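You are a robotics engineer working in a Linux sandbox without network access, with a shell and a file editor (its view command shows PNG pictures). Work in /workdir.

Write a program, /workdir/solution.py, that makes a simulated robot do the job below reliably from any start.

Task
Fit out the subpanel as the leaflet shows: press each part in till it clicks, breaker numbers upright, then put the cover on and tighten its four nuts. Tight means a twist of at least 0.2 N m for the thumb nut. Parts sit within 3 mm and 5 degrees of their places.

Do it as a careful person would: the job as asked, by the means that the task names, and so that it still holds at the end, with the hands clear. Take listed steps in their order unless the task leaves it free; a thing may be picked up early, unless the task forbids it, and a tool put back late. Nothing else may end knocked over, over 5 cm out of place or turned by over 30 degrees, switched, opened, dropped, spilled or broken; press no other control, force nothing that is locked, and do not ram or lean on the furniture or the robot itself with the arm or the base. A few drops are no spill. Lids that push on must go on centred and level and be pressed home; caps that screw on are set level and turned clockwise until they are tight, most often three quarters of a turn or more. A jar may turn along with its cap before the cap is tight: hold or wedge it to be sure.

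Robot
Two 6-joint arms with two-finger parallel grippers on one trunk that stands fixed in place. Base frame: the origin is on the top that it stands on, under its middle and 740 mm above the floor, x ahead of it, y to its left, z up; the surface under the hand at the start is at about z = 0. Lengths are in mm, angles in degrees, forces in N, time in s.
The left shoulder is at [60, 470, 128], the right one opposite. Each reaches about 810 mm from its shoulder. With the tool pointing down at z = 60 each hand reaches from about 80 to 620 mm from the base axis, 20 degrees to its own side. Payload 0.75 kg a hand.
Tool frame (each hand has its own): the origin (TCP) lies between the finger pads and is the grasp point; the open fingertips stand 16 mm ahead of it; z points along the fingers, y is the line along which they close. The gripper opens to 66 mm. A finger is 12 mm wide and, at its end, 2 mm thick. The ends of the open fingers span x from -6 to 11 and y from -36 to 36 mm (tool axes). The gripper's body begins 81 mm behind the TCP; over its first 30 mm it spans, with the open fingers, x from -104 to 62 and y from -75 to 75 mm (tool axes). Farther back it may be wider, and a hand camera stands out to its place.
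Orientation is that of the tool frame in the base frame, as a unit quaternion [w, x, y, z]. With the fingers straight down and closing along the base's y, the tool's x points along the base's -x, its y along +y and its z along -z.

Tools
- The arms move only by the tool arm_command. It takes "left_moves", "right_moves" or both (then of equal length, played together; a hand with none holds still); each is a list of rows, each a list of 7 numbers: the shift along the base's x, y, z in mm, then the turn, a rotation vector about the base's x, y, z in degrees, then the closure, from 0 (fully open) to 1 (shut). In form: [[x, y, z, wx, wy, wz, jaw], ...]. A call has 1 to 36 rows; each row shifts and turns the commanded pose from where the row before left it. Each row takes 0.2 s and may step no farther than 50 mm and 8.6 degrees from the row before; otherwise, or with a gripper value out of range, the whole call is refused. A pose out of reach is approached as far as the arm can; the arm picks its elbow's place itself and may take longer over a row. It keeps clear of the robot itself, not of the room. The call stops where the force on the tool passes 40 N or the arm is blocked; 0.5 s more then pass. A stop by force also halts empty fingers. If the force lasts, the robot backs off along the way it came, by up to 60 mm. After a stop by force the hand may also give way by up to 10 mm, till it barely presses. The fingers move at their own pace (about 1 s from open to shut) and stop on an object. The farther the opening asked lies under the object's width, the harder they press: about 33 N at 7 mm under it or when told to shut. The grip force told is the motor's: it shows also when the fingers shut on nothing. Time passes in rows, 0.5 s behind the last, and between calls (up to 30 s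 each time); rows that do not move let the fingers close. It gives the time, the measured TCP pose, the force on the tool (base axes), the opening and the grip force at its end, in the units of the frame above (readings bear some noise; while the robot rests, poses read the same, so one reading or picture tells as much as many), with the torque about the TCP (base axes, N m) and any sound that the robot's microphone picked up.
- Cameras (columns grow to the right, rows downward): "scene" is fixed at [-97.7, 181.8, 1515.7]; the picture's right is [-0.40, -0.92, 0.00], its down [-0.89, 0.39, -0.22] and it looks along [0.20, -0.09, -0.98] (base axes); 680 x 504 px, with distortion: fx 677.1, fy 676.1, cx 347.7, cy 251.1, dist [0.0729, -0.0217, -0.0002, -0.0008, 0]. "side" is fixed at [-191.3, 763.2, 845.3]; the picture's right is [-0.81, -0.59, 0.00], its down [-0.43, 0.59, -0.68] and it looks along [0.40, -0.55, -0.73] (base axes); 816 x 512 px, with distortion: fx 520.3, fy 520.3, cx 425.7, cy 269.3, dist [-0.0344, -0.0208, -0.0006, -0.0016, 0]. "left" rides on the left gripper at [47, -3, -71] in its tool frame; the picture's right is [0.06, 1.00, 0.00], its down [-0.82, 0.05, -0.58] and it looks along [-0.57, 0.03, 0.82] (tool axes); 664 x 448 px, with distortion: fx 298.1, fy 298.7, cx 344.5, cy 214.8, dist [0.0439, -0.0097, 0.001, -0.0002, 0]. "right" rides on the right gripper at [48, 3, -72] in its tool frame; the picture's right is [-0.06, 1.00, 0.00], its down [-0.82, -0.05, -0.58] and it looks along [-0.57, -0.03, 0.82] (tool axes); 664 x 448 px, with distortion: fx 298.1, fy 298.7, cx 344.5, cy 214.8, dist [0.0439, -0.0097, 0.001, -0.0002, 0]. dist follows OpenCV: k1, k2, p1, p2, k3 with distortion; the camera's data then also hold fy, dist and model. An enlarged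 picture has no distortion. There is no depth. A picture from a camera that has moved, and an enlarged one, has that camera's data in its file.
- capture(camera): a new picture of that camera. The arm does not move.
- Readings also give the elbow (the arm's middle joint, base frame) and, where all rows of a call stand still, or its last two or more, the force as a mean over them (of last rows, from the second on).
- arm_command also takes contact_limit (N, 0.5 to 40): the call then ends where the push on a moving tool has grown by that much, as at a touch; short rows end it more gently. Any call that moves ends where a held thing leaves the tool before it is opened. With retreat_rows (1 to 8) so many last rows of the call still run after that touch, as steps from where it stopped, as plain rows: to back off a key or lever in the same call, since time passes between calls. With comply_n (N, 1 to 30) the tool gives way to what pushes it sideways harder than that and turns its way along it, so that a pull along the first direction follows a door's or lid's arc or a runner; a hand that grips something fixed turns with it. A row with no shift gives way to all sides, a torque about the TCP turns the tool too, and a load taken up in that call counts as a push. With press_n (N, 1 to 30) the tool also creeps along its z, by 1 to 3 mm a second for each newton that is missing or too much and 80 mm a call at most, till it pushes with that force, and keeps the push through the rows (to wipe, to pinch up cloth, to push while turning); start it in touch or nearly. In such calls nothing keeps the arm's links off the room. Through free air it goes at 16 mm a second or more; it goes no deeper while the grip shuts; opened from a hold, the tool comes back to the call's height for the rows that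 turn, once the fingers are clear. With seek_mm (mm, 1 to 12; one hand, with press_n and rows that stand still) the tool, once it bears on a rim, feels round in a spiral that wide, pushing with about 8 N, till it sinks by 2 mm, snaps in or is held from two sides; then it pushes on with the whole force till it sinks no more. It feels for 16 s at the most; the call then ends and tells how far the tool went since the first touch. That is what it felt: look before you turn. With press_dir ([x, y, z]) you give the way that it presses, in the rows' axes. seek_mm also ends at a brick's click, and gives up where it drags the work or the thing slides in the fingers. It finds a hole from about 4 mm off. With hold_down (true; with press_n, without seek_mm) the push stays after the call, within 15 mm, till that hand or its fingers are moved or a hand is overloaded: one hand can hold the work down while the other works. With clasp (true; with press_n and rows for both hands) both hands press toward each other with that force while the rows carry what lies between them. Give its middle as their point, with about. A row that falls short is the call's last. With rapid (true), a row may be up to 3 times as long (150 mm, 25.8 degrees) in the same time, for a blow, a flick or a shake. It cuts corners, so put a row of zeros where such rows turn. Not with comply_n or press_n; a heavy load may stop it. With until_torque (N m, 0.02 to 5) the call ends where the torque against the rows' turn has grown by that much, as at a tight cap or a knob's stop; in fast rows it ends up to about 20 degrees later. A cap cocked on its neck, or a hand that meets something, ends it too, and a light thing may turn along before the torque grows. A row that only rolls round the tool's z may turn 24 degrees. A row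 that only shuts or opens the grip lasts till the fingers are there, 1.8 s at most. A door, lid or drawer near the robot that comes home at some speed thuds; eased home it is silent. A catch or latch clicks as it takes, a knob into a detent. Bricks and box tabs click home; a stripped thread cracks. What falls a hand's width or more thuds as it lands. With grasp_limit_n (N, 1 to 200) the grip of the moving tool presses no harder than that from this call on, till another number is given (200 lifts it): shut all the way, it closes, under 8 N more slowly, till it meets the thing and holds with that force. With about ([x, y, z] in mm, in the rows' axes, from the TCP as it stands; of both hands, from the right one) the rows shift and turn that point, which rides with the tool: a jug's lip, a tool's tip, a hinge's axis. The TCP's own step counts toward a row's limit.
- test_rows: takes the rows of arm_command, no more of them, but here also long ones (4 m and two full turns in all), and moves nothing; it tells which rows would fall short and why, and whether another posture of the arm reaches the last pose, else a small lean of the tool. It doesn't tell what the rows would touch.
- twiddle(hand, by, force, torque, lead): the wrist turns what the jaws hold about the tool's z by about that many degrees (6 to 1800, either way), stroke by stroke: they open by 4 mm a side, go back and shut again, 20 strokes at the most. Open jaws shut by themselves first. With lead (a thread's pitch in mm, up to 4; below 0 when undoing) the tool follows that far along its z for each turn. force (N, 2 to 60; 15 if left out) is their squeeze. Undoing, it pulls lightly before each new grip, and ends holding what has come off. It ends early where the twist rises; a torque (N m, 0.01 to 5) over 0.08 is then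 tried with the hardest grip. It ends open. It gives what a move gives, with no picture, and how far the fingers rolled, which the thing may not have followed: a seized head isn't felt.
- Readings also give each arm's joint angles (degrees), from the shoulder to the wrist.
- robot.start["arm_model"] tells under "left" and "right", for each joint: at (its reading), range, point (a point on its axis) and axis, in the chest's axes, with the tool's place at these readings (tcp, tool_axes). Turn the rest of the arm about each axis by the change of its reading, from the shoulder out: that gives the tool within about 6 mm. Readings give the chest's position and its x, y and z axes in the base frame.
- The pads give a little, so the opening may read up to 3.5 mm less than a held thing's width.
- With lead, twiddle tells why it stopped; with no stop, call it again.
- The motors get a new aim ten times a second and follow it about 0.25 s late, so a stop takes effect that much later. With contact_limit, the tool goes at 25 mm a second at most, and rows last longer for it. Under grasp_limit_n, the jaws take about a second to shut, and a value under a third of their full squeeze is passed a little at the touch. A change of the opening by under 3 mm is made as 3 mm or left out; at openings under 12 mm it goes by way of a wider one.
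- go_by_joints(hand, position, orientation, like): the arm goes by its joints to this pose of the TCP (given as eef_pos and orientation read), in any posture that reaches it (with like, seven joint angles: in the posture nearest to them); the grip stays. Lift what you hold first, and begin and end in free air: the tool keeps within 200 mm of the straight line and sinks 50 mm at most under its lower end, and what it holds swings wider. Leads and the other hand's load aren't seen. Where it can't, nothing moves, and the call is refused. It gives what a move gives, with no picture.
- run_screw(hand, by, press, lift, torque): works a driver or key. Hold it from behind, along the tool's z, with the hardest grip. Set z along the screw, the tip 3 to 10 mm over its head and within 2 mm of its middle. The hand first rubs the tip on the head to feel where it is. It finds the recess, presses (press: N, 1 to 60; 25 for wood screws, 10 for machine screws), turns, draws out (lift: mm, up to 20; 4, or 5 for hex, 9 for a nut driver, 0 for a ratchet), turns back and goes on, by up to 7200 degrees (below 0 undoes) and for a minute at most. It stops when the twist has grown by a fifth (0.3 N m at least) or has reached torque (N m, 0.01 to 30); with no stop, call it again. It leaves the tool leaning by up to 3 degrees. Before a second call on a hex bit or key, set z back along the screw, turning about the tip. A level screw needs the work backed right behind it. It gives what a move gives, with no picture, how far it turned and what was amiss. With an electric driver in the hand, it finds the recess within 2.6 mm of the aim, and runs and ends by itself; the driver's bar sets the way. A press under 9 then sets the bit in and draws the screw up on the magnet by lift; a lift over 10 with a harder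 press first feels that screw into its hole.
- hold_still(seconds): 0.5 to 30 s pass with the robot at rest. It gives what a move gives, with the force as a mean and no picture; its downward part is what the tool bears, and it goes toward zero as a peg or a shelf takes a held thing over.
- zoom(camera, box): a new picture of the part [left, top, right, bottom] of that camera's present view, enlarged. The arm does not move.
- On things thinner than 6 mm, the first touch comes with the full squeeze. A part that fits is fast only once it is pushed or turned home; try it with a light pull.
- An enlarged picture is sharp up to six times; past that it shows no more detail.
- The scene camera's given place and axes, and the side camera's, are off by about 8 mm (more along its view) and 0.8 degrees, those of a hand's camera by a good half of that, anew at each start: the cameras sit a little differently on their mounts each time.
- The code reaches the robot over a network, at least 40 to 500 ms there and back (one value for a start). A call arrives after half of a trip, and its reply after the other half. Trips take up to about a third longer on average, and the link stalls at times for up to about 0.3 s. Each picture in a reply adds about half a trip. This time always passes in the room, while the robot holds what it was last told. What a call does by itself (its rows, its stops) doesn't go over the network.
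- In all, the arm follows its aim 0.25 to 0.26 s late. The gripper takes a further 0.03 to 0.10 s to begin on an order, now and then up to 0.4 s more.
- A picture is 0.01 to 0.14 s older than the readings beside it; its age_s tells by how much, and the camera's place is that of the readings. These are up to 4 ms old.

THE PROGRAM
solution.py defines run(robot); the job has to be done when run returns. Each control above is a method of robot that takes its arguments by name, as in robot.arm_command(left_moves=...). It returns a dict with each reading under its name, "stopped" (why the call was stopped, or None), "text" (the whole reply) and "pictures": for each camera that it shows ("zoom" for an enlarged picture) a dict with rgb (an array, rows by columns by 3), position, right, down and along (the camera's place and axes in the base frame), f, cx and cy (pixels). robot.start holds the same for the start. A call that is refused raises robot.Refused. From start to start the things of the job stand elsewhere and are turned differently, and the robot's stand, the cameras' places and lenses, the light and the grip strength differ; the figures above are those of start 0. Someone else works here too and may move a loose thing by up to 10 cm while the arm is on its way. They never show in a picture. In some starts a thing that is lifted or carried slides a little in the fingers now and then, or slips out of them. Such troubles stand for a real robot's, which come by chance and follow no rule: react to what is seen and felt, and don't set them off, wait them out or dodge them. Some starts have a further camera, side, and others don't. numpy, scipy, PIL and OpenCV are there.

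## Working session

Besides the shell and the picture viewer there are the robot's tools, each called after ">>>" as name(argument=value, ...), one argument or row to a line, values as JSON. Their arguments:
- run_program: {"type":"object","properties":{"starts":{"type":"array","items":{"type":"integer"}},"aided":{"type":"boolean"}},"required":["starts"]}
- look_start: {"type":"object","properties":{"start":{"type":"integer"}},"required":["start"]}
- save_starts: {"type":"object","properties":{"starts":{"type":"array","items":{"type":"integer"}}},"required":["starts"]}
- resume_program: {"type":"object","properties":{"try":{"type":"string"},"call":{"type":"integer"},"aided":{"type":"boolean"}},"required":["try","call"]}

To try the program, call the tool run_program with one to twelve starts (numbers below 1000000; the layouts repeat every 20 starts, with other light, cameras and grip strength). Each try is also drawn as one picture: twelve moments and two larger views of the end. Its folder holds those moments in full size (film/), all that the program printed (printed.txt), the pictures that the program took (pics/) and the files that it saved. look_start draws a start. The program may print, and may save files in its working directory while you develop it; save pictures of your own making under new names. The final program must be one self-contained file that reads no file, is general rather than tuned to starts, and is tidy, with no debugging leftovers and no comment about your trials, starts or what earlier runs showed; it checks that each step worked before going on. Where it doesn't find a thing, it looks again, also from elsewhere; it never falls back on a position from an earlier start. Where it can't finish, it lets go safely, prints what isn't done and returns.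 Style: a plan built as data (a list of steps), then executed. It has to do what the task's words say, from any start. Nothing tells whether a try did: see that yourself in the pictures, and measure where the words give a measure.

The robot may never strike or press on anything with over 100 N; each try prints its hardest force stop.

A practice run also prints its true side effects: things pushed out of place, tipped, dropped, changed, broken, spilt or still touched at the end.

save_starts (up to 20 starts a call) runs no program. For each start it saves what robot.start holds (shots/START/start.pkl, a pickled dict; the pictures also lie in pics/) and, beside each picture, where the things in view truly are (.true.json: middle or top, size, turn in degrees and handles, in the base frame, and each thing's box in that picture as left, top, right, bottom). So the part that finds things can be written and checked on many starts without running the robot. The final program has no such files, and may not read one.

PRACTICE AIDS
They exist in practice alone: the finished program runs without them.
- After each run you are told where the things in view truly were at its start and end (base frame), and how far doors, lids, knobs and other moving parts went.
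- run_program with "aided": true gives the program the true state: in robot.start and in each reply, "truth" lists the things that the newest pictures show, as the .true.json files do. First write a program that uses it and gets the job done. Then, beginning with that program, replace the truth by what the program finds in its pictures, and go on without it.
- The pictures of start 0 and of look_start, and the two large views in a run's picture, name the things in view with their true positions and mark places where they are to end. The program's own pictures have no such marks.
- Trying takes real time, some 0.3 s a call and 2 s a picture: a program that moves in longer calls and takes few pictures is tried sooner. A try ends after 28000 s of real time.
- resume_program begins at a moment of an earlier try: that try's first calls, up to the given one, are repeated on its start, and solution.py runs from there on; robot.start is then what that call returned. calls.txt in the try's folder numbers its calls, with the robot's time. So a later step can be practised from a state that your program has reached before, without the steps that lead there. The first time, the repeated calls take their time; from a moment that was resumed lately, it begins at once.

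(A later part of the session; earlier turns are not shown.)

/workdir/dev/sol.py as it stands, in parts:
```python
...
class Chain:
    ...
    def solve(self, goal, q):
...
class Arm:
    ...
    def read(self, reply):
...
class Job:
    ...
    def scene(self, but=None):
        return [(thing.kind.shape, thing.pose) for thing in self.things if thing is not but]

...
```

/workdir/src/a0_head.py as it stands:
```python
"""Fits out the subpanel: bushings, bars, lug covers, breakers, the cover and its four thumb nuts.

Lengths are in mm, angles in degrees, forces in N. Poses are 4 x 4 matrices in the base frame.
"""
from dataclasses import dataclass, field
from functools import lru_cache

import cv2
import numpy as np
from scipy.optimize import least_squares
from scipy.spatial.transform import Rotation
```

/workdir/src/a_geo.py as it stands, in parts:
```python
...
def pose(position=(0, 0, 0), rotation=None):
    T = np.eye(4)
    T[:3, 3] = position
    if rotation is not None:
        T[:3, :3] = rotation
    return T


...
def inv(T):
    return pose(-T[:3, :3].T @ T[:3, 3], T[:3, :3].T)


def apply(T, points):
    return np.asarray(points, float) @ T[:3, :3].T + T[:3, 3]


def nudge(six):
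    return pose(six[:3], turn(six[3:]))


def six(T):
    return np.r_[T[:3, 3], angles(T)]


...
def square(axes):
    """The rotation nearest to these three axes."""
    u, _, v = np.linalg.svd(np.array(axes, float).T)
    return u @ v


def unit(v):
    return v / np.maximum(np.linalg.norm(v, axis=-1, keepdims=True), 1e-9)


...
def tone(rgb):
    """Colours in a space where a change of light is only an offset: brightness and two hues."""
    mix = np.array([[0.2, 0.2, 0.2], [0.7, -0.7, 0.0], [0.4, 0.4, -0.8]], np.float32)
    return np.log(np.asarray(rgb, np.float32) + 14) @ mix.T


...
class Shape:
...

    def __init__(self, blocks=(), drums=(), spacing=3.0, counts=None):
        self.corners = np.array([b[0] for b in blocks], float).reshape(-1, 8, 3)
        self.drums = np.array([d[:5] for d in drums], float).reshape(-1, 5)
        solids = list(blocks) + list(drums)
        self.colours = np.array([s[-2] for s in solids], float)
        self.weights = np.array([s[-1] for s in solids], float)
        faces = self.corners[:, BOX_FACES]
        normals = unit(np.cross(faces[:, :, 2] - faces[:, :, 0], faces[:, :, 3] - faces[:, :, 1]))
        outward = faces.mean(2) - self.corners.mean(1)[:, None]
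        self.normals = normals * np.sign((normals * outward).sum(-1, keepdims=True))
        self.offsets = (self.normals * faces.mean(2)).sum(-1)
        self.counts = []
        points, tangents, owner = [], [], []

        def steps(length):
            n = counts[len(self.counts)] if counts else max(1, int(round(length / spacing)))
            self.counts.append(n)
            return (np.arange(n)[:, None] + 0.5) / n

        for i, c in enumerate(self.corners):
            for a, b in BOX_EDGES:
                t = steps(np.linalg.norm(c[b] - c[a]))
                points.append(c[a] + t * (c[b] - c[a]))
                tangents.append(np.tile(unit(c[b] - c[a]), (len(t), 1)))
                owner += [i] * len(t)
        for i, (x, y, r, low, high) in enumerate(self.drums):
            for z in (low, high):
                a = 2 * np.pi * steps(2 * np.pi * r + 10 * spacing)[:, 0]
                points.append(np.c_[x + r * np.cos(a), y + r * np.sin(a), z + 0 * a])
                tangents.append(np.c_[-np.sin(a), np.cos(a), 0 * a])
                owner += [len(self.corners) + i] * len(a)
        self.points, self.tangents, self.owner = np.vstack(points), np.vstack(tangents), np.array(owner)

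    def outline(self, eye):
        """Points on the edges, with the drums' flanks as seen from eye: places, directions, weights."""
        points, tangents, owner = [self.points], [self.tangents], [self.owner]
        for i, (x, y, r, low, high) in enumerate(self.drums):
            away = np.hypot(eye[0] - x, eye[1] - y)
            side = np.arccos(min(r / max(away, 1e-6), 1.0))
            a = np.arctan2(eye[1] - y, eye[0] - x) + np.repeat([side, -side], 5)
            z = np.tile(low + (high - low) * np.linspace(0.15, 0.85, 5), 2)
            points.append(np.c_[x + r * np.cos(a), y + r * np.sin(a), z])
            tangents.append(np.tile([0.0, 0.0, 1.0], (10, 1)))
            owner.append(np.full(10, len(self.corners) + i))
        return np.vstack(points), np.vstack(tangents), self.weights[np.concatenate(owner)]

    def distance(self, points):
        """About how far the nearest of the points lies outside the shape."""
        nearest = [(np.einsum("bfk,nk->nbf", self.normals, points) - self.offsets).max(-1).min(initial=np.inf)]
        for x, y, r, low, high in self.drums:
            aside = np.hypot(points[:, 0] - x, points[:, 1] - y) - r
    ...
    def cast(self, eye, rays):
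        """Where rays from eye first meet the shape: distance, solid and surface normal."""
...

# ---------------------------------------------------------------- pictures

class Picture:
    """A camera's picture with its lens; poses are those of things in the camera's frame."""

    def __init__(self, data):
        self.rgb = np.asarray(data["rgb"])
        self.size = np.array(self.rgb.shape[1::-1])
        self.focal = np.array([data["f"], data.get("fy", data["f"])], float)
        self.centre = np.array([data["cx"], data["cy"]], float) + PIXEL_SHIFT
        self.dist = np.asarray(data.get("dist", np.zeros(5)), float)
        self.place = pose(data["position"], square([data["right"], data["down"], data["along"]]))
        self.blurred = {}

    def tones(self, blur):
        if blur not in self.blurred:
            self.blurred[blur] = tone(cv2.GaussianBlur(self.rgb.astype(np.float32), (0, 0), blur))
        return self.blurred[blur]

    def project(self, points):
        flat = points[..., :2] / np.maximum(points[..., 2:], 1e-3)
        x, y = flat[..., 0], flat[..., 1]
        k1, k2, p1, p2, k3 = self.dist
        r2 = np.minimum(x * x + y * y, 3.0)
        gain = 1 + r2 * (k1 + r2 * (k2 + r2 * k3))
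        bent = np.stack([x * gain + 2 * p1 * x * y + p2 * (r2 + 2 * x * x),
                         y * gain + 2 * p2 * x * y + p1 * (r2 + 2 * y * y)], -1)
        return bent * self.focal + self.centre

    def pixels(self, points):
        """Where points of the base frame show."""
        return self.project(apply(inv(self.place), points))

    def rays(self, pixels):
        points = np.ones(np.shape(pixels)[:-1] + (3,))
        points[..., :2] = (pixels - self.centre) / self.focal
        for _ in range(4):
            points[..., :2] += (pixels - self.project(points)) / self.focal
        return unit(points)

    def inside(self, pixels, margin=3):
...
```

```bash
cd /workdir; sed -n 290,543p src/e_job.py; cat src/z_plan.py; cat dev/harness.py dev/main.py src/build.py solution.py
```

```text
        seen, score = self.fit_load(load, load.arm.look(), LOOSE)
        held, points = seen @ inv(load.bias), load.thing.kind.shape.points
        moved = np.linalg.norm(apply(held, points) - apply(load.held, points), axis=1).max()
        LOG("hold", load.thing.kind.name, score, moved, six(inv(load.held) @ held))  #DBG
        if score > 0.45 and moved > 1.2:
            load.held = held

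    def carry(self, load, place, height):
        """Lifts a load just clear of what is in its way and takes it, unhurried, to this height over the place."""
        arm, kind, start = load.arm, load.thing.kind, load.pose
        way, top = gap(start, place), max(height + place[2, 3], start[2, 3] + 15)
        stations = [pose(start[:3, 3] + s * way[:3], turn(s * way[3:]) @ start[:3, :3]) for s in (0, 0.5, 1)]
        swept = cv2.convexHull(np.vstack([footprint(kind.shape, T) for T in stations]))
        for shape, T in self.scene(load.thing):
            if shape is not LEAFLET.shape and apart(swept, footprint(shape, T)) < (15 if kind is COVER else 28):
                top = max(top, apply(T, shape.points)[:, 2].max() + (10 if shape is PANEL.shape else 14))
        goal = load.tool_for(place, 0, 0, height)
        arm.travel(goal, top + max(arm.tool[2, 3] - start[2, 3], goal[2, 3] - height - place[2, 3]), 25, True)
        self.check_load(load)

    def put_down(self, load, place):
        arm, thing = load.arm, load.thing
        self.carry(load, place, 20)
        arm.slide(load.tool_for(place, 0, 0, 7), speed=10)
        arm.slide(load.tool_for(place, 0, 0, -2), speed=5, free=False)
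        LOG("put", six(load.pose), arm.force)  #DBG
        thing.pose = level(*load.pose[:2, 3], yaw_of(load.pose))
        arm.push(0, load.point)
        arm.grip(thing.kind.width + 10)
        self.load = None
        arm.rise(45, speed=20)

    def fetch(self, kind, seat):
        """Takes a thing of the kind into a hand that reaches the seat; returns it and the pose that it is to have."""
        things = [thing for thing in self.things if thing.kind is kind and not thing.fitted]
        if not things:
            raise Failed(f"no {kind.name} in sight")
        for _ in range(3):
            thing, arm, start, end, last = self.route(things, seat)
            LOG("route", kind.name, arm.side, last, "tilt", np.degrees(np.arccos(-0.99999 * start.tool[2, 2])), start.cost, end.cost, six(start.pose)[[0, 1, 5]], six(end.pose)[[0, 1, 5]])  #DBG
            load = self.pick(arm, thing, start)
            if last:
                return load, end.pose
            self.put_down(load, end.pose)
            things = [thing]
        raise Failed(f"the {kind.name} can't be brought to its place")

    # -------- fitting

    def bring(self, step):
        """Brings a thing into the step's seat; returns the load and that seat."""
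        load, seat = self.fetch(step.kind, self.panel.pose @ step.seat)
        self.carry(load, shifted(seat, *step.beside, 0), step.kind.entry + 20)
        if any(step.beside):
            load.arm.slide(load.tool_for(seat, *step.beside, step.kind.entry + 11), speed=10)
        self.lower_in(load, seat)
        return load, seat

    def leave(self, step, load, seat):
        load.thing.pose, load.thing.fitted = seat, True
        self.load, self.placed[step] = None, load

    def lower_in(self, load, seat):
        """Lowers a load into its seat. If it comes to sit on a rim, tries again round about."""
        arm, kind = load.arm, load.thing.kind
        within = (0.8, 0.8, 3, 0.6, 0.6, 0.25) if kind is COVER else (0.8, 0.8, 3, 1.2, 1.2, 0.8 if kind.period else 5)
        for offset in SEARCH:
            arm.slide(load.tool_for(seat, *offset, kind.entry + 6), speed=8)
            arm.settle(load.tool_for(seat, *offset, kind.entry + 5), within, load.point, 4)
            arm.slide(load.tool_for(seat, *offset, kind.entry - 3), speed=4, free=False)
            height = load.pose[2, 3] - seat[2, 3]
            for newtons in (4, 6, 8, 8, 8, 8):
                arm.push(newtons, load.point)
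                before, height = height, load.pose[2, 3] - seat[2, 3]
                LOG("lower", newtons, gap(seat, load.pose), arm.force)  #DBG
                if height < 1.5 or before - height < 0.5 and newtons == 8:
                    break
            if height < kind.sunk:
                return
            arm.push(0, load.point)
            arm.rise(kind.entry + 14 - height, speed=8)
            self.check_load(load)
        raise Failed(f"the {kind.name} does not go into its place")

    def press(self, arm, point, forces, clicks):
        """Presses harder and harder till there is a new click, or the hand slides down the thing."""
        start, gain = arm.tool[2, 3], 1.0
        for newtons in forces:
            if arm.clicks > clicks or arm.tool[2, 3] < start - 4.5:
                break
            stopped = arm.push(gain * newtons, point)
            LOG("press", newtons, gain, arm.tool[2, 3] - start, arm.force, arm.clicks > clicks)  #DBG
            if stopped:
                break
            gain = np.clip(gain * newtons / max(arm.force[2], 1), 0.75, 1.15)
        arm.push(0, point)
        return arm.clicks > clicks

    def press_in(self, step):
        """Sets a part in and presses till it clicks: with the holding fingers first, then on its top."""
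        kind, clicked = step.kind, False
        if step not in self.placed:
            load, seat = self.bring(step)
            self.leave(step, load, seat)
            clicked = self.press(load.arm, load.point, (19, 28, 36), load.clicks)
            load.arm.grip(kind.width + 10)
        load = self.placed[step]
        arm, tips = load.arm, pose((3.5, 0, TIP))
        on_top = pose(load.thing.pose[:3, 3] + (0, 0, kind.top), (load.thing.pose @ load.grasp)[:3, :3]) @ inv(tips)
        for _ in range(0 if clicked else 2):
            arm.travel(shifted(on_top, 0, 0, 16), 0 if np.linalg.norm(gap(arm.tool, on_top)[:2]) < 20 else CRUISE)
            arm.grip(kind.straddle)
            arm.slide(shifted(on_top, 0, 0, 7), speed=8)
            arm.settle(shifted(on_top, 0, 0, 6), (1.3, 1.3, 3, 3, 3, 5), tips[:3, 3], 3)
            arm.slide(shifted(on_top, 0, 0, -3), speed=4, free=False)
            if clicked := self.press(arm, tips[:3, 3], (20, 30, 37, 46), load.clicks):
                break
        arm.rise(45, speed=15)
        if not clicked:
            raise Failed(f"the {kind.name} did not click")

    def lay_on(self, step):
        load, seat = self.bring(step)
        self.leave(step, load, seat)
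        load.arm.push(0, load.point)
        load.arm.grip(step.kind.width + 12)
        load.arm.rise(45, speed=15)

    # -------- nuts

    def free_spins(self, load, seat):
        """How far the hand can turn about the stud with its hold on the nut: clockwise and the other way."""
        ends = []
        for direction in (-10, 10):
            spin, roll = 0, load.arm.needed(seat @ load.grasp)[5]
            while abs(spin) < 300:
                tools = [seat @ level(0, 0, spin + direction, z) @ load.grasp for z in (0, NUT.entry)]
                readings = [load.arm.joints(tool) for tool in tools]
                if any(q is None or abs(q[5]) > 160 or abs(q[5] - roll) > 40 for q in readings) \
                        or self.room(tools[0], NUT.width + 12, load.thing, False) < 3:
                    break
                spin, roll = spin + direction, readings[0][5]
            ends.append(spin)
        return ends

    def swing(self, load, seat, start, end, height, sink=0.0, slow=False, **options):
        """Turns the hand about the stud from one spin to another, with the nut at this height over its seat."""
        shares = np.linspace(0, 1, int(abs(end - start) / 20) + 2)[1:]
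        path = [load.arm.needed(seat @ level(0, 0, start + s * (end - start), height - s * sink) @ load.grasp)
                for s in shares]
        return load.arm.follow(path, 20, spin=7.8 if slow or load.grasp[2, 2] > -0.999 else 22, **options)

    def nut_height(self, load, height):
        """Measures how far over its seat a nut on its stud is."""
        arm, seat = load.arm, load.thing.pose
        T, score = measure(arm.look(), NUT, shifted(seat, 0, 0, height), [*self.scene(load.thing), arm.fingers()],
                           (0.4, 0.4, 2, 0.1, 0.1, 0.01), (8, 5, 3, 2))
        LOG("nut", score, gap(seat, T)[:3], "hand", gap(seat, arm.tool @ inv(load.grasp))[:3])  #DBG
        if score < 0.35:
            raise Failed("the thumb nut is not on its stud")
        return T[2, 3] - seat[2, 3]

    def start_nut(self, step):
        """Sets a nut on its stud and turns it till the thread holds it against a light pull."""
        load, seat = self.bring(step)
        arm = load.arm
        for _ in range(4):
            low = self.free_spins(load, seat)[0]
            arm.push(0, load.point)
            self.swing(load, seat, 0, low, load.pose[2, 3] - seat[2, 3], 1.5, free=False)
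            seat, height = seat @ level(0, 0, low), load.pose[2, 3]
            arm.push(2, load.point, (0, 0, 1))
            LOG("pull", load.pose[2, 3] - height, arm.force)  #DBG
            if load.pose[2, 3] < height + 1.2:
                self.leave(step, load, seat)
                return arm.push(0, load.point)
            arm.rise(12, speed=8)
            seat = seat @ level(0, 0, self.free_spins(load, seat)[1] / 2)
            arm.travel(load.tool_for(seat, 0, 0, NUT.entry + 12), 0)
            self.check_load(load)
            self.lower_in(load, seat)
        raise Failed("the thumb nut does not take the thread")

    def screw_on(self, step):
        """Runs a nut down stroke by stroke. It is tight once it is down and a new stroke meets the twist at once."""
        at_nut = step not in self.placed
        if at_nut:
            self.start_nut(step)
        load = self.placed[step]
        arm, seat, height, stops = load.arm, load.thing.pose, 7.0, 0
        low, high = self.free_spins(load, seat)
        LOG("spins", low, high)  #DBG
        stroke = min(high - low, 270)
        for count in range(int(3600 / max(stroke, 50))):
            if at_nut:
                arm.grip(NUT.width + 12)
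                self.swing(load, seat, high - stroke if count else 0, high, height)
            else:
                above = seat @ level(0, 0, high, 28) @ load.grasp
                self.use(arm)
                arm.jaw = NUT.width + 14
                arm.travel(above, 0 if np.linalg.norm(gap(arm.tool, above)[:2]) < 20 else CRUISE)
                arm.settle(above, (2, 2, 4, 3, 3, 9), (0, 0, TIP), 2)
            if not at_nut or count % round(270 / stroke) == 0:
                height = self.nut_height(load, height)
            hold = seat @ level(0, 0, high, height) @ load.grasp
            if not at_nut:
                arm.slide(hold, speed=8)
            arm.settle(hold, (2, 2, 2, 3, 3, 9), (0, 0, TIP), 2)
            arm.grip(0)
            if not -4 < arm.opening - NUT.width < 3:
                raise Failed("the fingers missed the thumb nut")
            sink = np.clip(height, 0, PITCH * stroke / 360)
            stopped = self.swing(load, seat, high, high - stroke, height, sink, height < 2, free=False, until_torque=TIGHT)
            turned = (20 - yaw_of(arm.tool @ inv(hold))) % 360 - 20
            LOG("stroke", count, height, turned, stopped, arm.reply[arm.side + "_moment"], arm.opening)  #DBG
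            height, at_nut, stops = height - sink, not stopped, stops + bool(stopped)
            if stopped:
                arm.grip(NUT.width + 14)
                arm.rise(28, speed=12)
                if "torque" in stopped and turned < 70 and self.nut_height(load, max(height, 0)) < 2.5:
                    return arm.rise(30)
            if stops == 5:
                break
        raise Failed("the thumb nut does not get tight")

    # -------- setbacks

    def let_go(self):
        """Puts down what a hand still holds and takes both hands up."""
        load, self.load = self.load, None
        if load and load.arm.holding:
            arm, thing = load.arm, load.thing
            arm.push(0, load.point)
            spots = [thing.pose, *self.free_spots(thing, [arm])]
            self.put_down(load, next(T for T in spots if arm.joints(load.tool_for(T)) is not None))
        for arm in self.arms:
            if arm.tool[2, 3] < CRUISE - 5:
                arm.push(0, (0, 0, 0))
                arm.grip(max(arm.jaw, arm.opening + 10))
                arm.rise(CRUISE - arm.tool[2, 3], speed=20, free=False)

    def look_again(self):
        """Finds the loose things anew."""
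        self.let_go()
        for arm in self.arms:
            arm.jaw = OPEN
            self.park(arm)
            self.park(arm, far=True)
        self.things = [thing for thing in self.things if thing.fitted]
        pictures = self.overview()
        for arm in self.arms:
            self.park(arm)
        self.take_stock(pictures)


# ---------------------------------------------------------------- the plan

@dataclass(eq=False)
class Step:
    name: str
    action: object
    kind: Kind
    seat: np.ndarray  # in the panel's frame
    beside: tuple = (0, 0)  # it comes down at this offset, clear of its neighbour


SINGLES = [RED_BREAKER, BLUE_BREAKER, YELLOW_BREAKER, RED_BREAKER, RED_BREAKER, BLUE_BREAKER]
PLAN = [
    *(Step(f"bushing {i + 1}", Job.press_in, BUSHING, level(*hole, z=5)) for i, hole in enumerate(HOLES)),
    Step("neutral bar", Job.press_in, NEUTRAL_BAR, level(76.2, 86.1, z=FLOOR)),
    Step("ground bar", Job.press_in, GROUND_BAR, level(76.2, -86.1, z=FLOOR)),
    *(Step(f"lug cover {i + 1}", Job.press_in, LUG_COVER, level(*lug, z=FLOOR)) for i, lug in enumerate(LUGS)),
    Step("main breaker in slots 1 and 2", Job.press_in, DOUBLE_BREAKER, level(-5, 3 * SLOT, z=19.5)),
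    *(Step(f"{kind.name} in slot {i + 3}", Job.press_in, kind, level(-5, (1.5 - i) * SLOT, z=19.5), (0, -7))
      for i, kind in enumerate(SINGLES)),
    Step("cover", Job.lay_on, COVER, level(0, 0, z=RIM)),
    *(Step(f"thumb nut {i + 1}", Job.screw_on, NUT, level(*stud, z=71.7)) for i, stud in enumerate(STUDS)),
]


def carry_out(job, step, attempts=4):
    """Does a step, looking afresh after each setback; returns whether it worked."""
    for _ in range(attempts):
        try:
            step.action(job, step)
            return True
        except Failed as reason:
            print(f"{step.name}: {reason}")
            LOG("FAILED", step.name, reason)  #DBG
            CHECKPOINT(job, "failed", step=PLAN.index(step), failed=True)  #DBG
            job.look_again()
    return False
import os; os.environ['OMP_NUM_THREADS']=os.environ['OPENBLAS_NUM_THREADS']='1'
import sys,pickle,time,numpy as np,cv2
cv2.setNumThreads(1)
import sol
np.set_printoptions(precision=2,suppress=True,linewidth=200)
LOGF=[None]; REC=[None]
def LOG(*a):
    if LOGF[0] is None: LOGF[0]=open('log.txt','a')
    r=REC[0]
    print(f'#{r.n if r else 0}',*[round(float(x),2) if isinstance(x,(float,np.floating)) else x for x in a],file=LOGF[0],flush=True)
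sol.LOG=LOG
SKIP=('time_s','left_','right_','chest ')
class Rec:
    def __init__(s,robot,n=0): s._r=robot; s.n=n; s.start=robot.start; s.Refused=robot.Refused; REC[0]=s; s.f=open('replies.pkl','ab')
    def __getattr__(s,k):
        f=getattr(s._r,k)
        def call(**a):
            try: r=f(**a)
            except s.Refused as e: s.n+=1; LOG('REFUSED',k,e); raise
            s.n+=1
            extra=[l for l in r['text'].split('\n') if not l.startswith(SKIP) and 'joints allow' not in l] if k not in('capture','zoom') else []
            if extra or r['stopped']: LOG('>>',k,r['stopped'],extra)
            pickle.dump((s.n,k,a,{x:y for x,y in r.items() if x not in('pictures',)}),s.f); s.f.flush()
            return r
        return call
KINDS={v.name:v for v in vars(sol).values() if isinstance(v,sol.Kind)}; KINDS.update({'step '+v.name:v for v in sol.PLAN})
class P(pickle.Pickler):
    def persistent_id(s,o): return 'step '+o.name if isinstance(o,sol.Step) else o.name if isinstance(o,sol.Kind) else 'robot' if isinstance(o,Rec) else None
def checkpoint(job,name=None,**extra):
    n=REC[0].n
    with open(f'ck_{n}.pkl','wb') as f: P(f).dump((job,extra))
    LOG('checkpoint',name)
def restore(path,robot=None):
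    rec=Rec(robot,int(path.split('_')[-1][:-4])) if robot else None
    class U(pickle.Unpickler):
        def persistent_load(s,i): return rec if i=='robot' else KINDS[i]
    return U(open(path,'rb')).load()
sol.CHECKPOINT=checkpoint
def replay(job,d,upto):
    f=open(d+'/replies.pkl','rb'); aims={a.side:a.chain.forward(a.aim)[0] for a in job.arms}
    while True:
        try: n,k,args,r=pickle.load(f)
        except EOFError: break
        if n>upto: break
        for arm in job.arms:
            s=arm.side
            if k=='arm_command' and s+'_moves' in args:
                for row in args[s+'_moves']: aims[s]=sol.pose(aims[s][:3,3]+row[:3],sol.turn(row[3:6])@aims[s][:3,:3]); arm.jaw=66*(1-row[6])
                arm.read(r); arm.aim=arm.chain.solve(aims[s],arm.q)
    if REC[0]: REC[0].n=upto
def auto_restore(robot):
    import glob
    t=robot.start['time_s']; c=[]
    for f in glob.glob('/workdir/runs/*/ck_*.pkl'):
        try:
            job,_=restore(f)
        except Exception: continue
        r=max((a.reply for a in job.arms),key=lambda r:r['time_s'])
        c.append((sum(np.abs(np.subtract(r[s+'_eef_pos'],robot.start[s+'_eef_pos'])).sum() for s in ('left','right'))+.02*abs(r['time_s']-t),f))
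    d,f=min(c); out=restore(f,robot); LOG('restored',f,d); return out
from harness import *
from sol import *
from harness import LOG
import traceback
TRIES=[4]
def steps(job,first=0,last=99,skip=()):
    for i,step in list(enumerate(PLAN))[first:last]:
        if i in skip: continue
        checkpoint(job,step.name,step=i)
        try:
            if not carry_out(job,step,TRIES[0]): print('GAVE UP',step.name); LOG('GAVE UP',step.name); return
        except Exception: LOG(traceback.format_exc()); print('CRASH at',step.name); return
    checkpoint(job,'end',step=i+1)
    for arm in job.arms: job.park(arm)
    print('DONE')
def fresh(robot,last=99,skip=()):
    job=Job(Rec(robot)); job.get_ready(); steps(job,0,last,skip)
def resume(robot,n=99,skip=()):
    job,x=auto_restore(robot)
    for k,v in dict(load=None,placed={}).items(): job.__dict__.setdefault(k,v)
    for a in job.arms: a.__dict__.setdefault('aim_known',True)
    if x.get('failed'): job.look_again()
    steps(job,x['step'],x['step']+n,skip)
import glob,sys,os
here=os.path.dirname(os.path.abspath(__file__))
text=''.join(open(f).read() for f in sorted(glob.glob(here+'/[a-z]*_*.py')))
open(here+'/../dev/sol.py','w').write(text+'\n\ndef LOG(*a):\n    pass\n')
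if 'final' in sys.argv: open(here+'/../solution.py','w').write(''.join(l for l in text.splitlines(True) if '#DBG' not in l))
import sys; sys.path.insert(0,'/workdir/dev')
import main
def run(robot):
    main.TRIES[0]=3
    main.fresh(robot)
```

```bash
cd /workdir; grep -h ">>" runs/025_start*/log.txt | grep -v "heard: snap'\]$" | sed 's/^#[0-9]* //' | sed 's/[0-9.]\+/N/g' | sort | uniq -c | sort -rn | cut -c1-420 | head -30; echo; grep -n "out of reach" runs/025_start*/log.txt | cut -c1-330 | head -12; cat dev/t_find.py dev/dbg.py dev/pic.py dev/vis.py
```

```text
     20 >> arm_command stopped in row N (left hand): the torque grew by the amount asked; the commanded pose is now the measured one ['stopped in row N (left hand): the torque grew by the amount asked; the commanded pose is now the measured one']
      5 >> arm_command None ["right hand out of reach, approached as far as the arm can: row N (row N: the arm would meet the robot's body; short by N mm and N degrees)"]
      4 >> arm_command stopped in row N (right hand): the torque grew by the amount asked; the commanded pose is now the measured one ['stopped in row N (right hand): the torque grew by the amount asked; the commanded pose is now the measured one']
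      2 >> arm_command stopped in row N (right hand): the held thing left the tool; the commanded pose is now the measured one ['stopped in row N (right hand): the held thing left the tool; the commanded pose is now the measured one']
      2 >> arm_command None ['right hand out of reach, approached as far as the arm can: row N (row N: the arm would meet the other arm; short by N mm and N degrees)']
      2 >> arm_command None ['heard: pop']
      1 >> arm_command stopped in row N (left hand): the held thing left the tool; the commanded pose is now the measured one ['stopped in row N (left hand): the held thing left the tool; the commanded pose is now the measured one']
      1 >> arm_command None ['left hand out of reach, approached as far as the arm can: row N (row N: the arm would meet the other arm; short by N mm and N degrees)']
      1 >> arm_command None ['left hand out of reach, approached as far as the arm can: row N (row N: joint N at its end (N is at the shoulder); short by N mm and N degrees)']

runs/025_start5/log.txt:166:#219 >> arm_command None ["right hand out of reach, approached as far as the arm can: row 1 (row 1: the arm would meet the robot's body; short by 5.0 mm and 1.0 degrees)"]
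runs/025_start5/log.txt:167:#221 >> arm_command None ["right hand out of reach, approached as far as the arm can: row 1 (row 1: the arm would meet the robot's body; short by 11.0 mm and 3.0 degrees)"]
runs/025_start5/log.txt:169:#222 >> arm_command None ["right hand out of reach, approached as far as the arm can: row 1 (row 1: the arm would meet the robot's body; short by 45.0 mm and 1.0 degrees)"]
runs/025_start5/log.txt:170:#223 >> arm_command None ['left hand out of reach, approached as far as the arm can: row 14 (row 14: the arm would meet the other arm; short by 41.0 mm and 5.0 degrees)']
runs/025_start5/log.txt:174:#225 >> arm_command None ['right hand out of reach, approached as far as the arm can: row 1 (row 1: the arm would meet the other arm; short by 7.0 mm and 1.0 degrees)']
runs/025_start5/log.txt:175:#226 >> arm_command None ["right hand out of reach, approached as far as the arm can: row 1 (row 1: the arm would meet the robot's body; short by 9.0 mm and 1.0 degrees)"]
runs/025_start5/log.txt:176:#227 >> arm_command None ["right hand out of reach, approached as far as the arm can: row 1 (row 1: the arm would meet the robot's body; short by 10.0 mm and 1.0 degrees)"]
runs/025_start5/log.txt:177:#229 >> arm_command None ['right hand out of reach, approached as far as the arm can: row 1 (row 1: the arm would meet the other arm; short by 18.0 mm and 1.0 degrees)']
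runs/025_start5/log.txt:178:#230 >> arm_command None ['left hand out of reach, approached as far as the arm can: row 4 (row 4: joint 5 at its end (1 is at the shoulder); short by 4.0 mm and 0.0 degrees)']
import sys,time
from vis import survey,save,grid,ortho
from sol import *
KINDS=[(PANEL,1),(LEAFLET,1),(COVER,1),(DOUBLE_BREAKER,1),(RED_BREAKER,3),(BLUE_BREAKER,2),(YELLOW_BREAKER,1),(NEUTRAL_BAR,1),(GROUND_BAR,1),(BUSHING,3),(LUG_COVER,2),(NUT,4)]
for i in map(int,sys.argv[1:]):
    ps,truth=survey(i); pics=[Picture(p) for p in ps]; t0=time.time(); known=[]; line=f'{i}:'
    for kind,n in KINDS:
        f=find(pics,kind,(30,680,-700,700),known,n+1)
        tr=[t for t in truth if t["name"].replace("panel ","").replace("cable ","")==kind.name]
        line+=f' {kind.name.replace(" ","")[:6]}['
        for k,(s,T) in enumerate(f[:n+1]):
            ok=''
            if tr and k<n and kind is not NUT:
                t=min(tr,key=lambda t:np.hypot(*(T[:2,3]-t['centre'][:2]))); d=np.hypot(*(T[:2,3]-t['centre'][:2]))
                a=(yaw_of(T)-t['yaw']-90+(90 if kind.period==180 else 0)*0) if 'yaw' in t else 0
                if kind.period: a=(a+kind.period/2)%kind.period-kind.period/2
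                ok='X' if d>35 else ('R%d'%a if kind.period and abs(a)>6 else '')
            line+=f'{"|" if k==n else " " if k else ""}{s*100:.0f}{ok}'
        line+=']'
        known+=[(kind.shape,T) for s,T in f[:n]]
    print(line,round(time.time()-t0))
from sol import *
def overlay(pic,items,s=1,im=None):
    im=cv2.resize(pic.rgb,None,fx=s,fy=s,interpolation=cv2.INTER_CUBIC) if im is None else im
    back=inv(pic.place)
    for k,(shape,T) in enumerate(items):
        oth=[(a,back@b) for j,(a,b) in enumerate(items) if j!=k]
        e=Edges(pic,shape,back@T,oth,back[:3,2])
        if len(e.points)<2: continue
        g,n,sure=e.search(back@T,2); px,_=e.at(back@T)
        for p,q,w in zip(px,g,sure):
            ok=w>.3 and np.linalg.norm(p-q)<1.2
            cv2.circle(im,tuple(np.round(((p+.5)*s-.5)*8).astype(int)),7,(0,255,0) if ok else (255,0,255),-1,cv2.LINE_AA,3)
    return im
import glob,os
def pic(d,n):
    """File of the picture that call n took (pictures are numbered by capture)."""
    calls=[l.split() for l in open(d+'/calls.txt')]
    k=sum(1 for c in calls if c[0].isdigit() and int(c[0])<=n and c[3] in('capture','zoom'))
    fs=sorted([f for f in glob.glob(d+'/pics/*.png') if not os.path.basename(f).startswith('000_')],key=lambda f:int(os.path.basename(f).split('_')[0]))
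    total=sum(1 for c in calls if c[0].isdigit() and c[3] in('capture','zoom'))
    return fs[k-1-total]
if __name__=='__main__':
    import sys
    print(*[pic('runs/'+a.split(':')[0],int(a.split(':')[1])) for a in sys.argv[1:]])
import numpy as np, cv2, json, glob
def load(path):
    p=json.load(open(path.replace('.png','.json')))
    p={k:(np.array(v) if isinstance(v,list) else v) for k,v in p.items()}
    p['rgb']=cv2.imread(path)[:,:,::-1].copy(); return p
def camR(p):
    M=np.array([p['right'],p['down'],p['along']]); u,_,v=np.linalg.svd(M); return u@v
def proj(p,X):
    c=(np.asarray(X,float)-p['position'])@camR(p).T
    x=c[...,0]/c[...,2]; y=c[...,1]/c[...,2]
    if 'dist' in p:
        k1,k2,p1,p2,k3=p['dist']; r2=x*x+y*y; g=1+k1*r2+k2*r2*r2
        x,y=x*g+2*p1*x*y+p2*(r2+2*x*x),y*g+p1*(r2+2*y*y)+2*p2*x*y
    return np.stack([p['f']*x+p['cx'],p.get('fy',p['f'])*y+p['cy']],-1)
def ortho(pics,z,x0,x1,y0,y1,s):
    xs=np.arange(x1,x0,-1/s); ys=np.arange(y1,y0,-1/s)
    X=np.stack(np.broadcast_arrays(xs[:,None],ys[None,:],z),-1)
    out=np.zeros(X.shape,np.uint8)
    for p in pics:
        uv=proj(p,X).astype(np.float32); h,w=p['rgb'].shape[:2]
        ok=(uv[...,0]>=0)&(uv[...,0]<=w-1)&(uv[...,1]>=0)&(uv[...,1]<=h-1)
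        im=cv2.remap(p['rgb'],uv[...,0],uv[...,1],cv2.INTER_LINEAR); out[ok]=im[ok]
    return out
def survey(i):
    d=glob.glob(f'/workdir/runs/00[45]_start{i}')[0]
    return [load(f) for f in sorted(glob.glob(d+'/pics/*.png')) if '/000_' not in f], json.load(open(d+'/truth.json'))
def save(f,rgb): cv2.imwrite(f,rgb[:,:,::-1])
def grid(ims,n):
    H=max(i.shape[0] for i in ims);W=max(i.shape[1] for i in ims)
    ims=[cv2.copyMakeBorder(i,0,H-i.shape[0],0,W-i.shape[1],0) for i in ims]
    while len(ims)%n: ims.append(np.zeros_like(ims[0]))
    return np.vstack([np.hstack(ims[k:k+n]) for k in range(0,len(ims),n)])
```

```bash
cd /workdir; cp -r src src_025; cp dev/sol.py dev/sol_025.py; grep -n "spot thumb" runs/025_start[689]/log.txt | head -30; ls runs/025_start6/pics | head -30; grep -n "stock" runs/025_start7/log.txt | head -30
```

```text
runs/025_start6/log.txt:314:#407 spot thumb nut 0.82 0.9 [ 0.52 -0.4   0.37 -0.03  0.   -0.89]
runs/025_start6/log.txt:379:#503 spot thumb nut 0.85 0.87 [ 0.4  -0.26  0.12 -0.01  0.01  4.24]
runs/025_start6/log.txt:387:#517 spot thumb nut 0.34 0.65 [ 0.29 -0.48 -0.01 -0.    0.    0.76]
runs/025_start6/log.txt:392:#537 spot thumb nut 0.82 0.9 [ 0.44 -0.31  0.2  -0.02 -0.01 -5.41]
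runs/025_start6/log.txt:400:#551 spot thumb nut 0.28 0.69 [ 0.2   4.65  0.07  0.    0.   -2.43]
runs/025_start6/log.txt:405:#571 spot thumb nut 0.31 0.88 [ 0.54  1.11  0.1   0.01 -0.    1.84]
runs/025_start8/log.txt:292:#384 spot thumb nut 0.85 0.85 [-0.02 -0.73  0.32 -0.02 -0.   -0.33]
runs/025_start8/log.txt:340:#456 spot thumb nut 0.87 0.84 [ 0.95 -1.22  0.46 -0.02 -0.01  1.84]
runs/025_start8/log.txt:348:#470 spot thumb nut 0.4 0.6 [-0.5  -0.17  0.08 -0.02  0.   -1.81]
runs/025_start8/log.txt:353:#490 spot thumb nut 0.39 0.61 [-0.23  0.56  0.1  -0.02 -0.   -2.38]
runs/025_start8/log.txt:358:#510 spot thumb nut 0.45 0.63 [-0.17  0.38  0.13 -0.02 -0.01 -2.77]
runs/025_start9/log.txt:312:#409 spot thumb nut 0.8 0.9 [-0.44 -1.49  0.15  0.01 -0.03 -5.14]
runs/025_start9/log.txt:362:#483 spot thumb nut 0.65 0.94 [-0.03 -1.11  0.12 -0.   -0.01  5.05]
runs/025_start9/log.txt:370:#497 spot thumb nut 0.36 0.9 [-0.53  0.45  0.12  0.01  0.   -6.03]
runs/025_start9/log.txt:375:#517 spot thumb nut 0.37 0.88 [-0.    0.35  0.13  0.01 -0.    4.16]
runs/025_start9/log.txt:380:#537 spot thumb nut 0.33 0.91 [ 0.01  0.42  0.13  0.01 -0.    4.33]
000_left.json
000_left.png
000_right.json
000_right.png
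000_scene.json
000_scene.png
000_side.json
000_side.png
009_scene.json
009_scene.png
010_zoom.json
010_zoom.png
011_zoom.json
011_zoom.png
012_zoom.json
012_zoom.png
013_zoom.json
013_zoom.png
014_zoom.json
014_zoom.png
015_zoom.json
015_zoom.png
016_zoom.json
016_zoom.png
017_zoom.json
017_zoom.png
020_left.json
020_left.png
022_right.json
022_right.png
26:#49 stock cover [(np.float64(0.89), [289.7, 431.1, -14.2])]
27:#49 stock double breaker [(np.float64(0.57), [356.5, -281.4, 13.2])]
28:#49 stock red breaker [(np.float64(0.68), [246.3, -324.7, -1.7]), (np.float64(0.61), [173.9, -267.6, -1.2]), (np.float64(0.56), [222.7, -215.7, -6.3])]
29:#49 stock blue breaker [(np.float64(0.58), [360.5, -216.6, 0.9]), (np.float64(0.57), [376.8, -144.8, -0.2])]
30:#49 stock yellow breaker [(np.float64(0.56), [265.6, -158.6, -14.9])]
31:#49 stock ground bar [(np.float64(0.26), [353.1, -367.9, 74.5])]
32:#49 stock bushing [(np.float64(0.79), [455.9, -158.8, 1.3]), (np.float64(0.76), [484.2, -239.8, -0.2]), (np.float64(0.7), [478.0, -294.4, 1.8])]
33:#49 stock lug cover [(np.float64(0.71), [548.5, -366.2, 1.7]), (np.float64(0.51), [462.0, -345.9, -4.6])]
34:#49 stock neutral bar [(np.float64(0.46), [594.3, -172.2, 13.0])]
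35:#49 stock thumb nut [(np.float64(0.74), [479.7, 388.4, -2.8]), (np.float64(0.67), [528.6, 333.7, -2.6]), (np.float64(0.62), [495.2, 503.3, -2.7]), (np.float64(0.54), [513.7, 226.2, -5.4])]
84:#128 stock cover [(np.float64(0.89), [289.7, 431.1, -14.2])]
85:#128 stock double breaker [(np.float64(0.57), [356.5, -281.4, 13.2])]
86:#128 stock red breaker [(np.float64(0.68), [246.4, -324.7, -1.6]), (np.float64(0.62), [174.0, -267.6, -1.2]), (np.float64(0.57), [222.7, -215.7, -6.3])]
87:#128 stock blue breaker [(np.float64(0.57), [360.5, -216.6, 0.9]), (np.float64(0.56), [376.8, -144.8, -0.2])]
88:#128 stock yellow breaker [(np.float64(0.56), [265.6, -158.6, -14.8])]
89:#128 stock ground bar [(np.float64(0.27), [353.1, -367.9, 74.5])]
90:#128 stock bushing [(np.float64(0.79), [455.9, -158.8, 1.0]), (np.float64(0.77), [434.0, -261.8, -2.3])]
91:#128 stock lug cover [(np.float64(0.7), [548.5, -366.1, 0.1]), (np.float64(0.51), [462.6, -345.3, -0.2])]
92:#128 stock neutral bar [(np.float64(0.46), [594.3, -172.1, 13.0])]
93:#128 stock thumb nut [(np.float64(0.72), [479.7, 388.4, -2.7]), (np.float64(0.64), [528.7, 333.6, -2.7]), (np.float64(0.59), [495.3, 503.3, -3.2]), (np.float64(0.56), [513.6, 226.2, -5.0])]
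126:#182 stock cover [(np.float64(0.89), [289.7, 431.1, -14.2])]
127:#182 stock double breaker [(np.float64(0.57), [356.5, -281.4, 13.3])]
128:#182 stock red breaker [(np.float64(0.68), [246.3, -324.8, -1.7]), (np.float64(0.61), [174.0, -267.6, -1.2]), (np.float64(0.56), [222.7, -215.7, -6.3])]
129:#182 stock blue breaker [(np.float64(0.57), [376.8, -144.8, -0.2]), (np.float64(0.57), [360.6, -216.6, 0.9])]
130:#182 stock yellow breaker [(np.float64(0.56), [265.6, -158.6, -14.9])]
131:#182 stock ground bar [(np.float64(0.26), [353.1, -367.9, 74.5])]
132:#182 stock lug cover [(np.float64(0.71), [548.5, -366.2, 1.6]), (np.float64(0.51), [462.6, -345.3, 0.1])]
133:#182 stock neutral bar [(np.float64(0.47), [594.3, -172.1, 13.0])]
134:#182 stock thumb nut [(np.float64(0.72), [479.7, 388.3, -1.9]), (np.float64(0.65), [528.7, 333.6, -3.2]), (np.float64(0.61), [495.2, 503.2, 1.8]), (np.float64(0.55), [513.7, 226.2, -5.8])]
139:#202 stock cover [(np.float64(0.89), [289.7, 431.1, -14.2])]
```

```bash
cd /workdir; python - <<'EOF'
s=open('src/a_geo.py').read()
head=s[:s.index('# ---------------------------------------------------------------- pictures')]
head=head.replace('''        self.counts = []
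        points, tangents, owner = [], [], []

        def steps(length):
            n = counts[len(self.counts)] if counts else max(1, int(round(length / spacing)))
            self.counts.append(n)
            return (np.arange(n)[:, None] + 0.5) / n
''','''        points, tangents, owner = [], [], []

        def steps(length):
            n = max(1, int(round(length / spacing)))
            return (np.arange(n)[:, None] + 0.5) / n
''').replace("spacing=3.0, counts=None):","spacing=3.0):")
head=head.replace('''np.vstack(tangents), np.array(owner)

''','''np.vstack(tangents), np.array(owner)
        self.size = np.ptp(self.points, axis=0)
        self.centre = self.points.min(0) + self.size / 2
        self.radius = np.linalg.norm(self.points - self.centre, axis=1).max() + spacing

    @cached_property
    def skin(self):
        """About 400 points spread over the surface, with their normals and the numbers of their solids."""
        cell, found = np.sqrt(self.size @ np.roll(self.size, 1) / 230), []
        ticks = np.arange(-self.radius // cell, self.radius // cell + 1) * cell + cell / 2
        for axis, across, along in (sign * np.roll(np.eye(3), k, 0) for k in range(3) for sign in (1, -1)):
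            eye = self.centre + 1e4 * axis
            rays = unit(np.array([a * across + b * along for a in ticks for b in ticks]) - 1e4 * axis)
            depth, solid, normal = self.cast(eye, rays)
            hit = np.isfinite(depth)
            found.append((eye + depth[hit, None] * rays[hit], normal[hit], solid[hit]))
        return [np.concatenate(column) for column in zip(*found)]

''')
tail='''# ---------------------------------------------------------------- pictures

WOOD = (160, 138, 104)


class Picture:
    """A camera's picture with its lens and its place. hand lists the fingers that show in it."""

    def __init__(self, data):
        self.rgb = np.asarray(data["rgb"])
        self.size = np.array(self.rgb.shape[1::-1])
        self.focal = np.array([data["f"], data.get("fy", data["f"])], float)
        self.centre = np.array([data["cx"], data["cy"]], float) - 0.5
        self.dist = np.asarray(data.get("dist", np.zeros(5)), float)
        self.place = pose(data["position"], square([data["right"], data["down"], data["along"]]))
        self.hand, self.blurred = [], {}

    @property
    def eye(self):
        return self.place[:3, 3]

    def tones(self, blur):
        if blur not in self.blurred:
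            self.blurred[blur] = tone(cv2.GaussianBlur(self.rgb.astype(np.float32), (0, 0), blur))
        return self.blurred[blur]

    def project(self, points):
        """Where points of the camera's own frame show."""
        flat = points[..., :2] / np.maximum(points[..., 2:], 1e-3)
        x, y = flat[..., 0], flat[..., 1]
        k1, k2, p1, p2, k3 = self.dist
        r2 = np.minimum(x * x + y * y, 3.0)
        gain = 1 + r2 * (k1 + r2 * (k2 + r2 * k3))
        bent = np.stack([x * gain + 2 * p1 * x * y + p2 * (r2 + 2 * x * x),
                         y * gain + 2 * p2 * x * y + p1 * (r2 + 2 * y * y)], -1)
        return bent * self.focal + self.centre

    def pixels(self, points):
        return self.project(apply(inv(self.place), points))

    def rays(self, pixels):
        points = np.ones(np.shape(pixels)[:-1] + (3,))
        points[..., :2] = (pixels - self.centre) / self.focal
        for _ in range(4):
            points[..., :2] += (pixels - self.project(points)) / self.focal
        return unit(points) @ self.place[:3, :3].T

    def scale(self, T):
        """Pixels to a millimetre at that pose."""
        return self.focal[0] / np.linalg.norm(T[:3, 3] - self.eye)

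    def inside(self, pixels, margin=3):
        return ((pixels >= margin) & (pixels <= self.size - 1 - margin)).all(-1)

    def shows(self, points, scene):
        """Which of the points lie in the picture and behind nothing of the scene."""
        offsets = points - self.eye
        shown = (offsets @ self.place[:3, 2] > 8) & self.inside(self.pixels(points))
        depth, _ = trace([*scene, *self.hand], self.eye, unit(offsets[shown]))
        shown[shown] = depth > np.linalg.norm(offsets[shown], axis=1) - 0.15
        return shown


def sample(image, pixels):
    grid = pixels.reshape(len(pixels), -1, 2).astype(np.float32)
    values = cv2.remap(image, grid, None, cv2.INTER_LINEAR, borderMode=cv2.BORDER_REPLICATE)
    return values.reshape(pixels.shape[:-1] + image.shape[2:])


def shade(colours, upward):
    return tone(colours * (0.7 + 0.3 * np.clip(upward, 0, 1))[..., None])


def trace(scene, eye, rays):
    """What rays from the eye meet in a scene, a list of (shape, pose): the distance and the tone."""
    depth, tones = np.full(len(rays), np.inf), np.tile(tone(WOOD), (len(rays), 1))
    for shape, T in scene:
        toward = apply(T, shape.centre) - eye
        near = np.flatnonzero(toward @ toward - (rays @ toward) ** 2 < shape.radius ** 2)
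        if len(near):
            distance, solid, normal = shape.cast(apply(inv(T), eye), rays[near] @ T[:3, :3])
            hit = distance < depth[near]
            depth[near[hit]], tones[near[hit]] = distance[hit], shade(shape.colours[solid[hit]], normal[hit] @ T[2, :3])
    return depth, tones


class Relief:
    """A map, round some points, of the greatest height that the scene has within reach of each place."""

    CELL = 2.0

    def __init__(self, scene, points, reach=0):
        self.corner = points[:, :2].min(0) - reach - self.CELL
        grid = np.indices(self.cells(points[:, :2].max(0) + reach) + 2).transpose(1, 2, 0) * self.CELL + self.corner
        eye = np.r_[grid.mean((0, 1)), 1e6]
        depth, _ = trace(scene, eye, unit(np.dstack([grid, 0 * grid[..., 0]]).reshape(-1, 3) - eye))
        round_about = cv2.getStructuringElement(cv2.MORPH_ELLIPSE, (2 * int(reach / self.CELL) + 1,) * 2)
        self.heights = cv2.dilate(np.maximum(eye[2] - depth, 0).reshape(grid.shape[:2]), round_about)

    def cells(self, points):
        return np.round((points[..., :2] - self.corner) / self.CELL).astype(int)

    def lift(self, points):
        """How far a body with these points has to rise so that it just rests on the scene."""
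        cells = np.clip(self.cells(points), 0, np.array(self.heights.shape) - 1)
        return (self.heights[cells[..., 0], cells[..., 1]] - points[..., 2]).max(-1)


class Edges:
    """The edges of a shape that a picture should show, at most so many points of them, and the step of tone across."""

    def __init__(self, picture, shape, T, others=(), gap=1.5, most=5000):
        self.picture, scene = picture, [(shape, T), *others]
        self.points, self.tangents, self.weights = shape.outline(apply(inv(T), picture.eye))
        self.keep((self.weights > 0) & picture.shows(apply(T, self.points), scene))
        pixels, normals = self.at(T)
        plus, minus = (trace(scene + picture.hand, picture.eye, picture.rays(pixels + s * gap * normals))[1] for s in (1, -1))
        contrast = np.linalg.norm(plus - minus, axis=1)
        self.weights = self.weights * np.clip(contrast / 0.35, 0.25, 1)
        clear = np.flatnonzero(contrast > 0.06)
        clear = clear[np.linspace(0, len(clear) - 1, min(len(clear), most)).astype(int)]
        self.steps = (plus - minus)[clear]
        self.keep(clear)

    def keep(self, chosen):
        self.points, self.tangents, self.weights = self.points[chosen], self.tangents[chosen], self.weights[chosen]

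    def at(self, T):
        pixels = self.picture.pixels(apply(T, self.points))
        along = unit(self.picture.pixels(apply(T, self.points + 0.1 * self.tangents)) - pixels)
        return pixels, along[:, ::-1] * (1, -1)

    def likeness(self, steps):
        """How well seen steps of tone (edges, trials, 3) agree with the expected ones, from -1 to 1."""
        want = self.steps[:, None]
        return 2 * (steps * want).sum(-1) / ((steps ** 2).sum(-1) + (want ** 2).sum(-1) + 0.005)

    def search(self, T, reach):
        """Looks across each edge for its step: the pixels found, the edge's normals and how sure each find is."""
        pixels, normals = self.at(T)
        offsets = np.arange(-reach - 2, reach + 2.01, 0.5)
        strip = sample(self.picture.tones(0.7 if reach <= 5 else 1.2), pixels[:, None] + offsets[:, None] * normals[:, None])
        slope = ((strip[:, 5:-3] - strip[:, 3:-5]) * unit(self.steps)[:, None]).sum(-1)
        alike = self.likeness(strip[:, 8:] - strip[:, :-8])
        offsets = offsets[4:-4]
        peak = (slope[:, 1:-1] >= slope[:, :-2]) & (slope[:, 1:-1] > slope[:, 2:]) & (slope[:, 1:-1] > 0.01)
        merit = peak * alike[:, 1:-1] * (1 - 0.5 * (offsets[1:-1] / reach) ** 2)
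        best, rows = merit.argmax(1) + 1, np.arange(len(pixels))
        a, b, c = slope[rows, best - 1], slope[rows, best], slope[rows, best + 1]
        found = offsets[best] + 0.25 * np.clip((a - c) / np.minimum(a - 2 * b + c, -1e-9), -1, 1)
        sure = np.clip((alike[rows, best] - 0.25) / 0.4, 0, 1) * (merit.max(1) > 0)
        return pixels + found[:, None] * normals, normals, sure

    def misses(self, T, goals, normals, frame):
        """How many pixels each edge lies off its goal, and what shifts and turns of the frame do to that."""
        points = apply(T, self.points)
        pixels = self.picture.pixels(points)
        slopes = np.stack([((self.picture.pixels(points + 0.01 * axis) - pixels) * normals).sum(1) * 100
                           for axis in frame[:3, :3].T], 1)
        return ((goals - pixels) * normals).sum(1), np.c_[slopes, np.radians(np.cross(apply(inv(frame), points), slopes))]


def fit(pictures, shape, T, spread, others=(), reaches=(8, 5, 3, 2), pivot=np.eye(4), prior=None):
    """Moves a shape onto its edges in the pictures. spread is how far it may be off the prior, along and about
    the axes of pivot, a pose in its own frame. Returns its pose, the share of its edges found and the covariance."""
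    prior, stiffness = T if prior is None else prior, np.diag(1 / np.square(spread))
    for i, reach in enumerate(reaches):
        if i % 2 == 0:
            views = [edges for picture in pictures if len((edges := Edges(picture, shape, T, others)).points) >= 8]
            if not views:
                return T, 0.0, np.linalg.inv(stiffness)
        goals, normals, sure = zip(*(edges.search(T, reach) for edges in views))
        weights, sure = np.concatenate([edges.weights for edges in views]), np.concatenate(sure)
        for _ in range(4):
            miss, J = map(np.concatenate, zip(*(e.misses(T, *found, T @ pivot) for e, *found in zip(views, goals, normals))))
            w = weights * sure / (1 + (miss / (0.3 * reach)) ** 2) ** 2
            normal = J.T @ (J * w[:, None]) + stiffness
            drift = six(inv(T @ pivot) @ prior @ pivot)
            T = T @ pivot @ nudge(np.linalg.solve(normal, J.T @ (w * miss) + stiffness @ drift)) @ inv(pivot)
    return T, np.average(sure * (np.abs(miss) < 1.2), weights=weights), np.linalg.inv(normal)


def sweep(picture, shape, T, reach, others=(), rolls=(0,), step=3):
    """Slides the shape's edges over the picture, by turning the camera; returns the pose where they agree best."""
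    edges = Edges(picture, shape, T, others, 2.5, 250)
    if len(edges.points) < 8:
        return T
    ticks = np.degrees(np.arange(-reach, reach + 0.1, step) / picture.focal[0])
    trials = Rotation.from_rotvec([(a, b, c) for a in ticks for b in ticks for c in rolls], degrees=True).as_matrix()
    across, back = 2.5 * edges.at(T)[1][:, None], inv(picture.place)
    seen, tones, scores = apply(back @ T, edges.points), picture.tones(1.5), []
    for chunk in np.array_split(trials, len(trials) // 2000 + 1):
        pixels = picture.project(np.einsum("kij,nj->nki", chunk, seen, optimize=True).astype(np.float32))
        alike = edges.likeness(sample(tones, pixels + across) - sample(tones, pixels - across))
        scores.append(edges.weights @ np.maximum(alike, 0))
    return picture.place @ pose(rotation=trials[np.concatenate(scores).argmax()]) @ back @ T
'''
open('src/a_geo.py','w').write(head+tail)
h=open('src/a0_head.py').read().replace('from functools import lru_cache','from functools import cached_property, lru_cache')
open('src/a0_head.py','w').write(h)
EOF
python dev/crop.py /tmp/a.png 220,20,480,230,2 3 $(python dev/pic.py 025_start6:503 025_start6:517 025_start8:470 025_start9:497 025_start9:483 025_start6:571); cat dev/crop.py
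```

```text
import sys,cv2,numpy as np
out=sys.argv[1]; x0,y0,x1,y1,s=map(int,sys.argv[2].split(',')); cols=int(sys.argv[3])
ims=[cv2.resize(cv2.imread(f)[y0:y1,x0:x1],None,fx=s,fy=s,interpolation=cv2.INTER_CUBIC) for f in sys.argv[4:]]
for im,f in zip(ims,sys.argv[4:]): cv2.putText(im,f.split('/')[-1],(4,14),0,0.45,(0,255,0),1)
while len(ims)%cols: ims.append(ims[0]*0)
cv2.imwrite(out,np.vstack([np.hstack(ims[i:i+cols]) for i in range(0,len(ims),cols)]))
```

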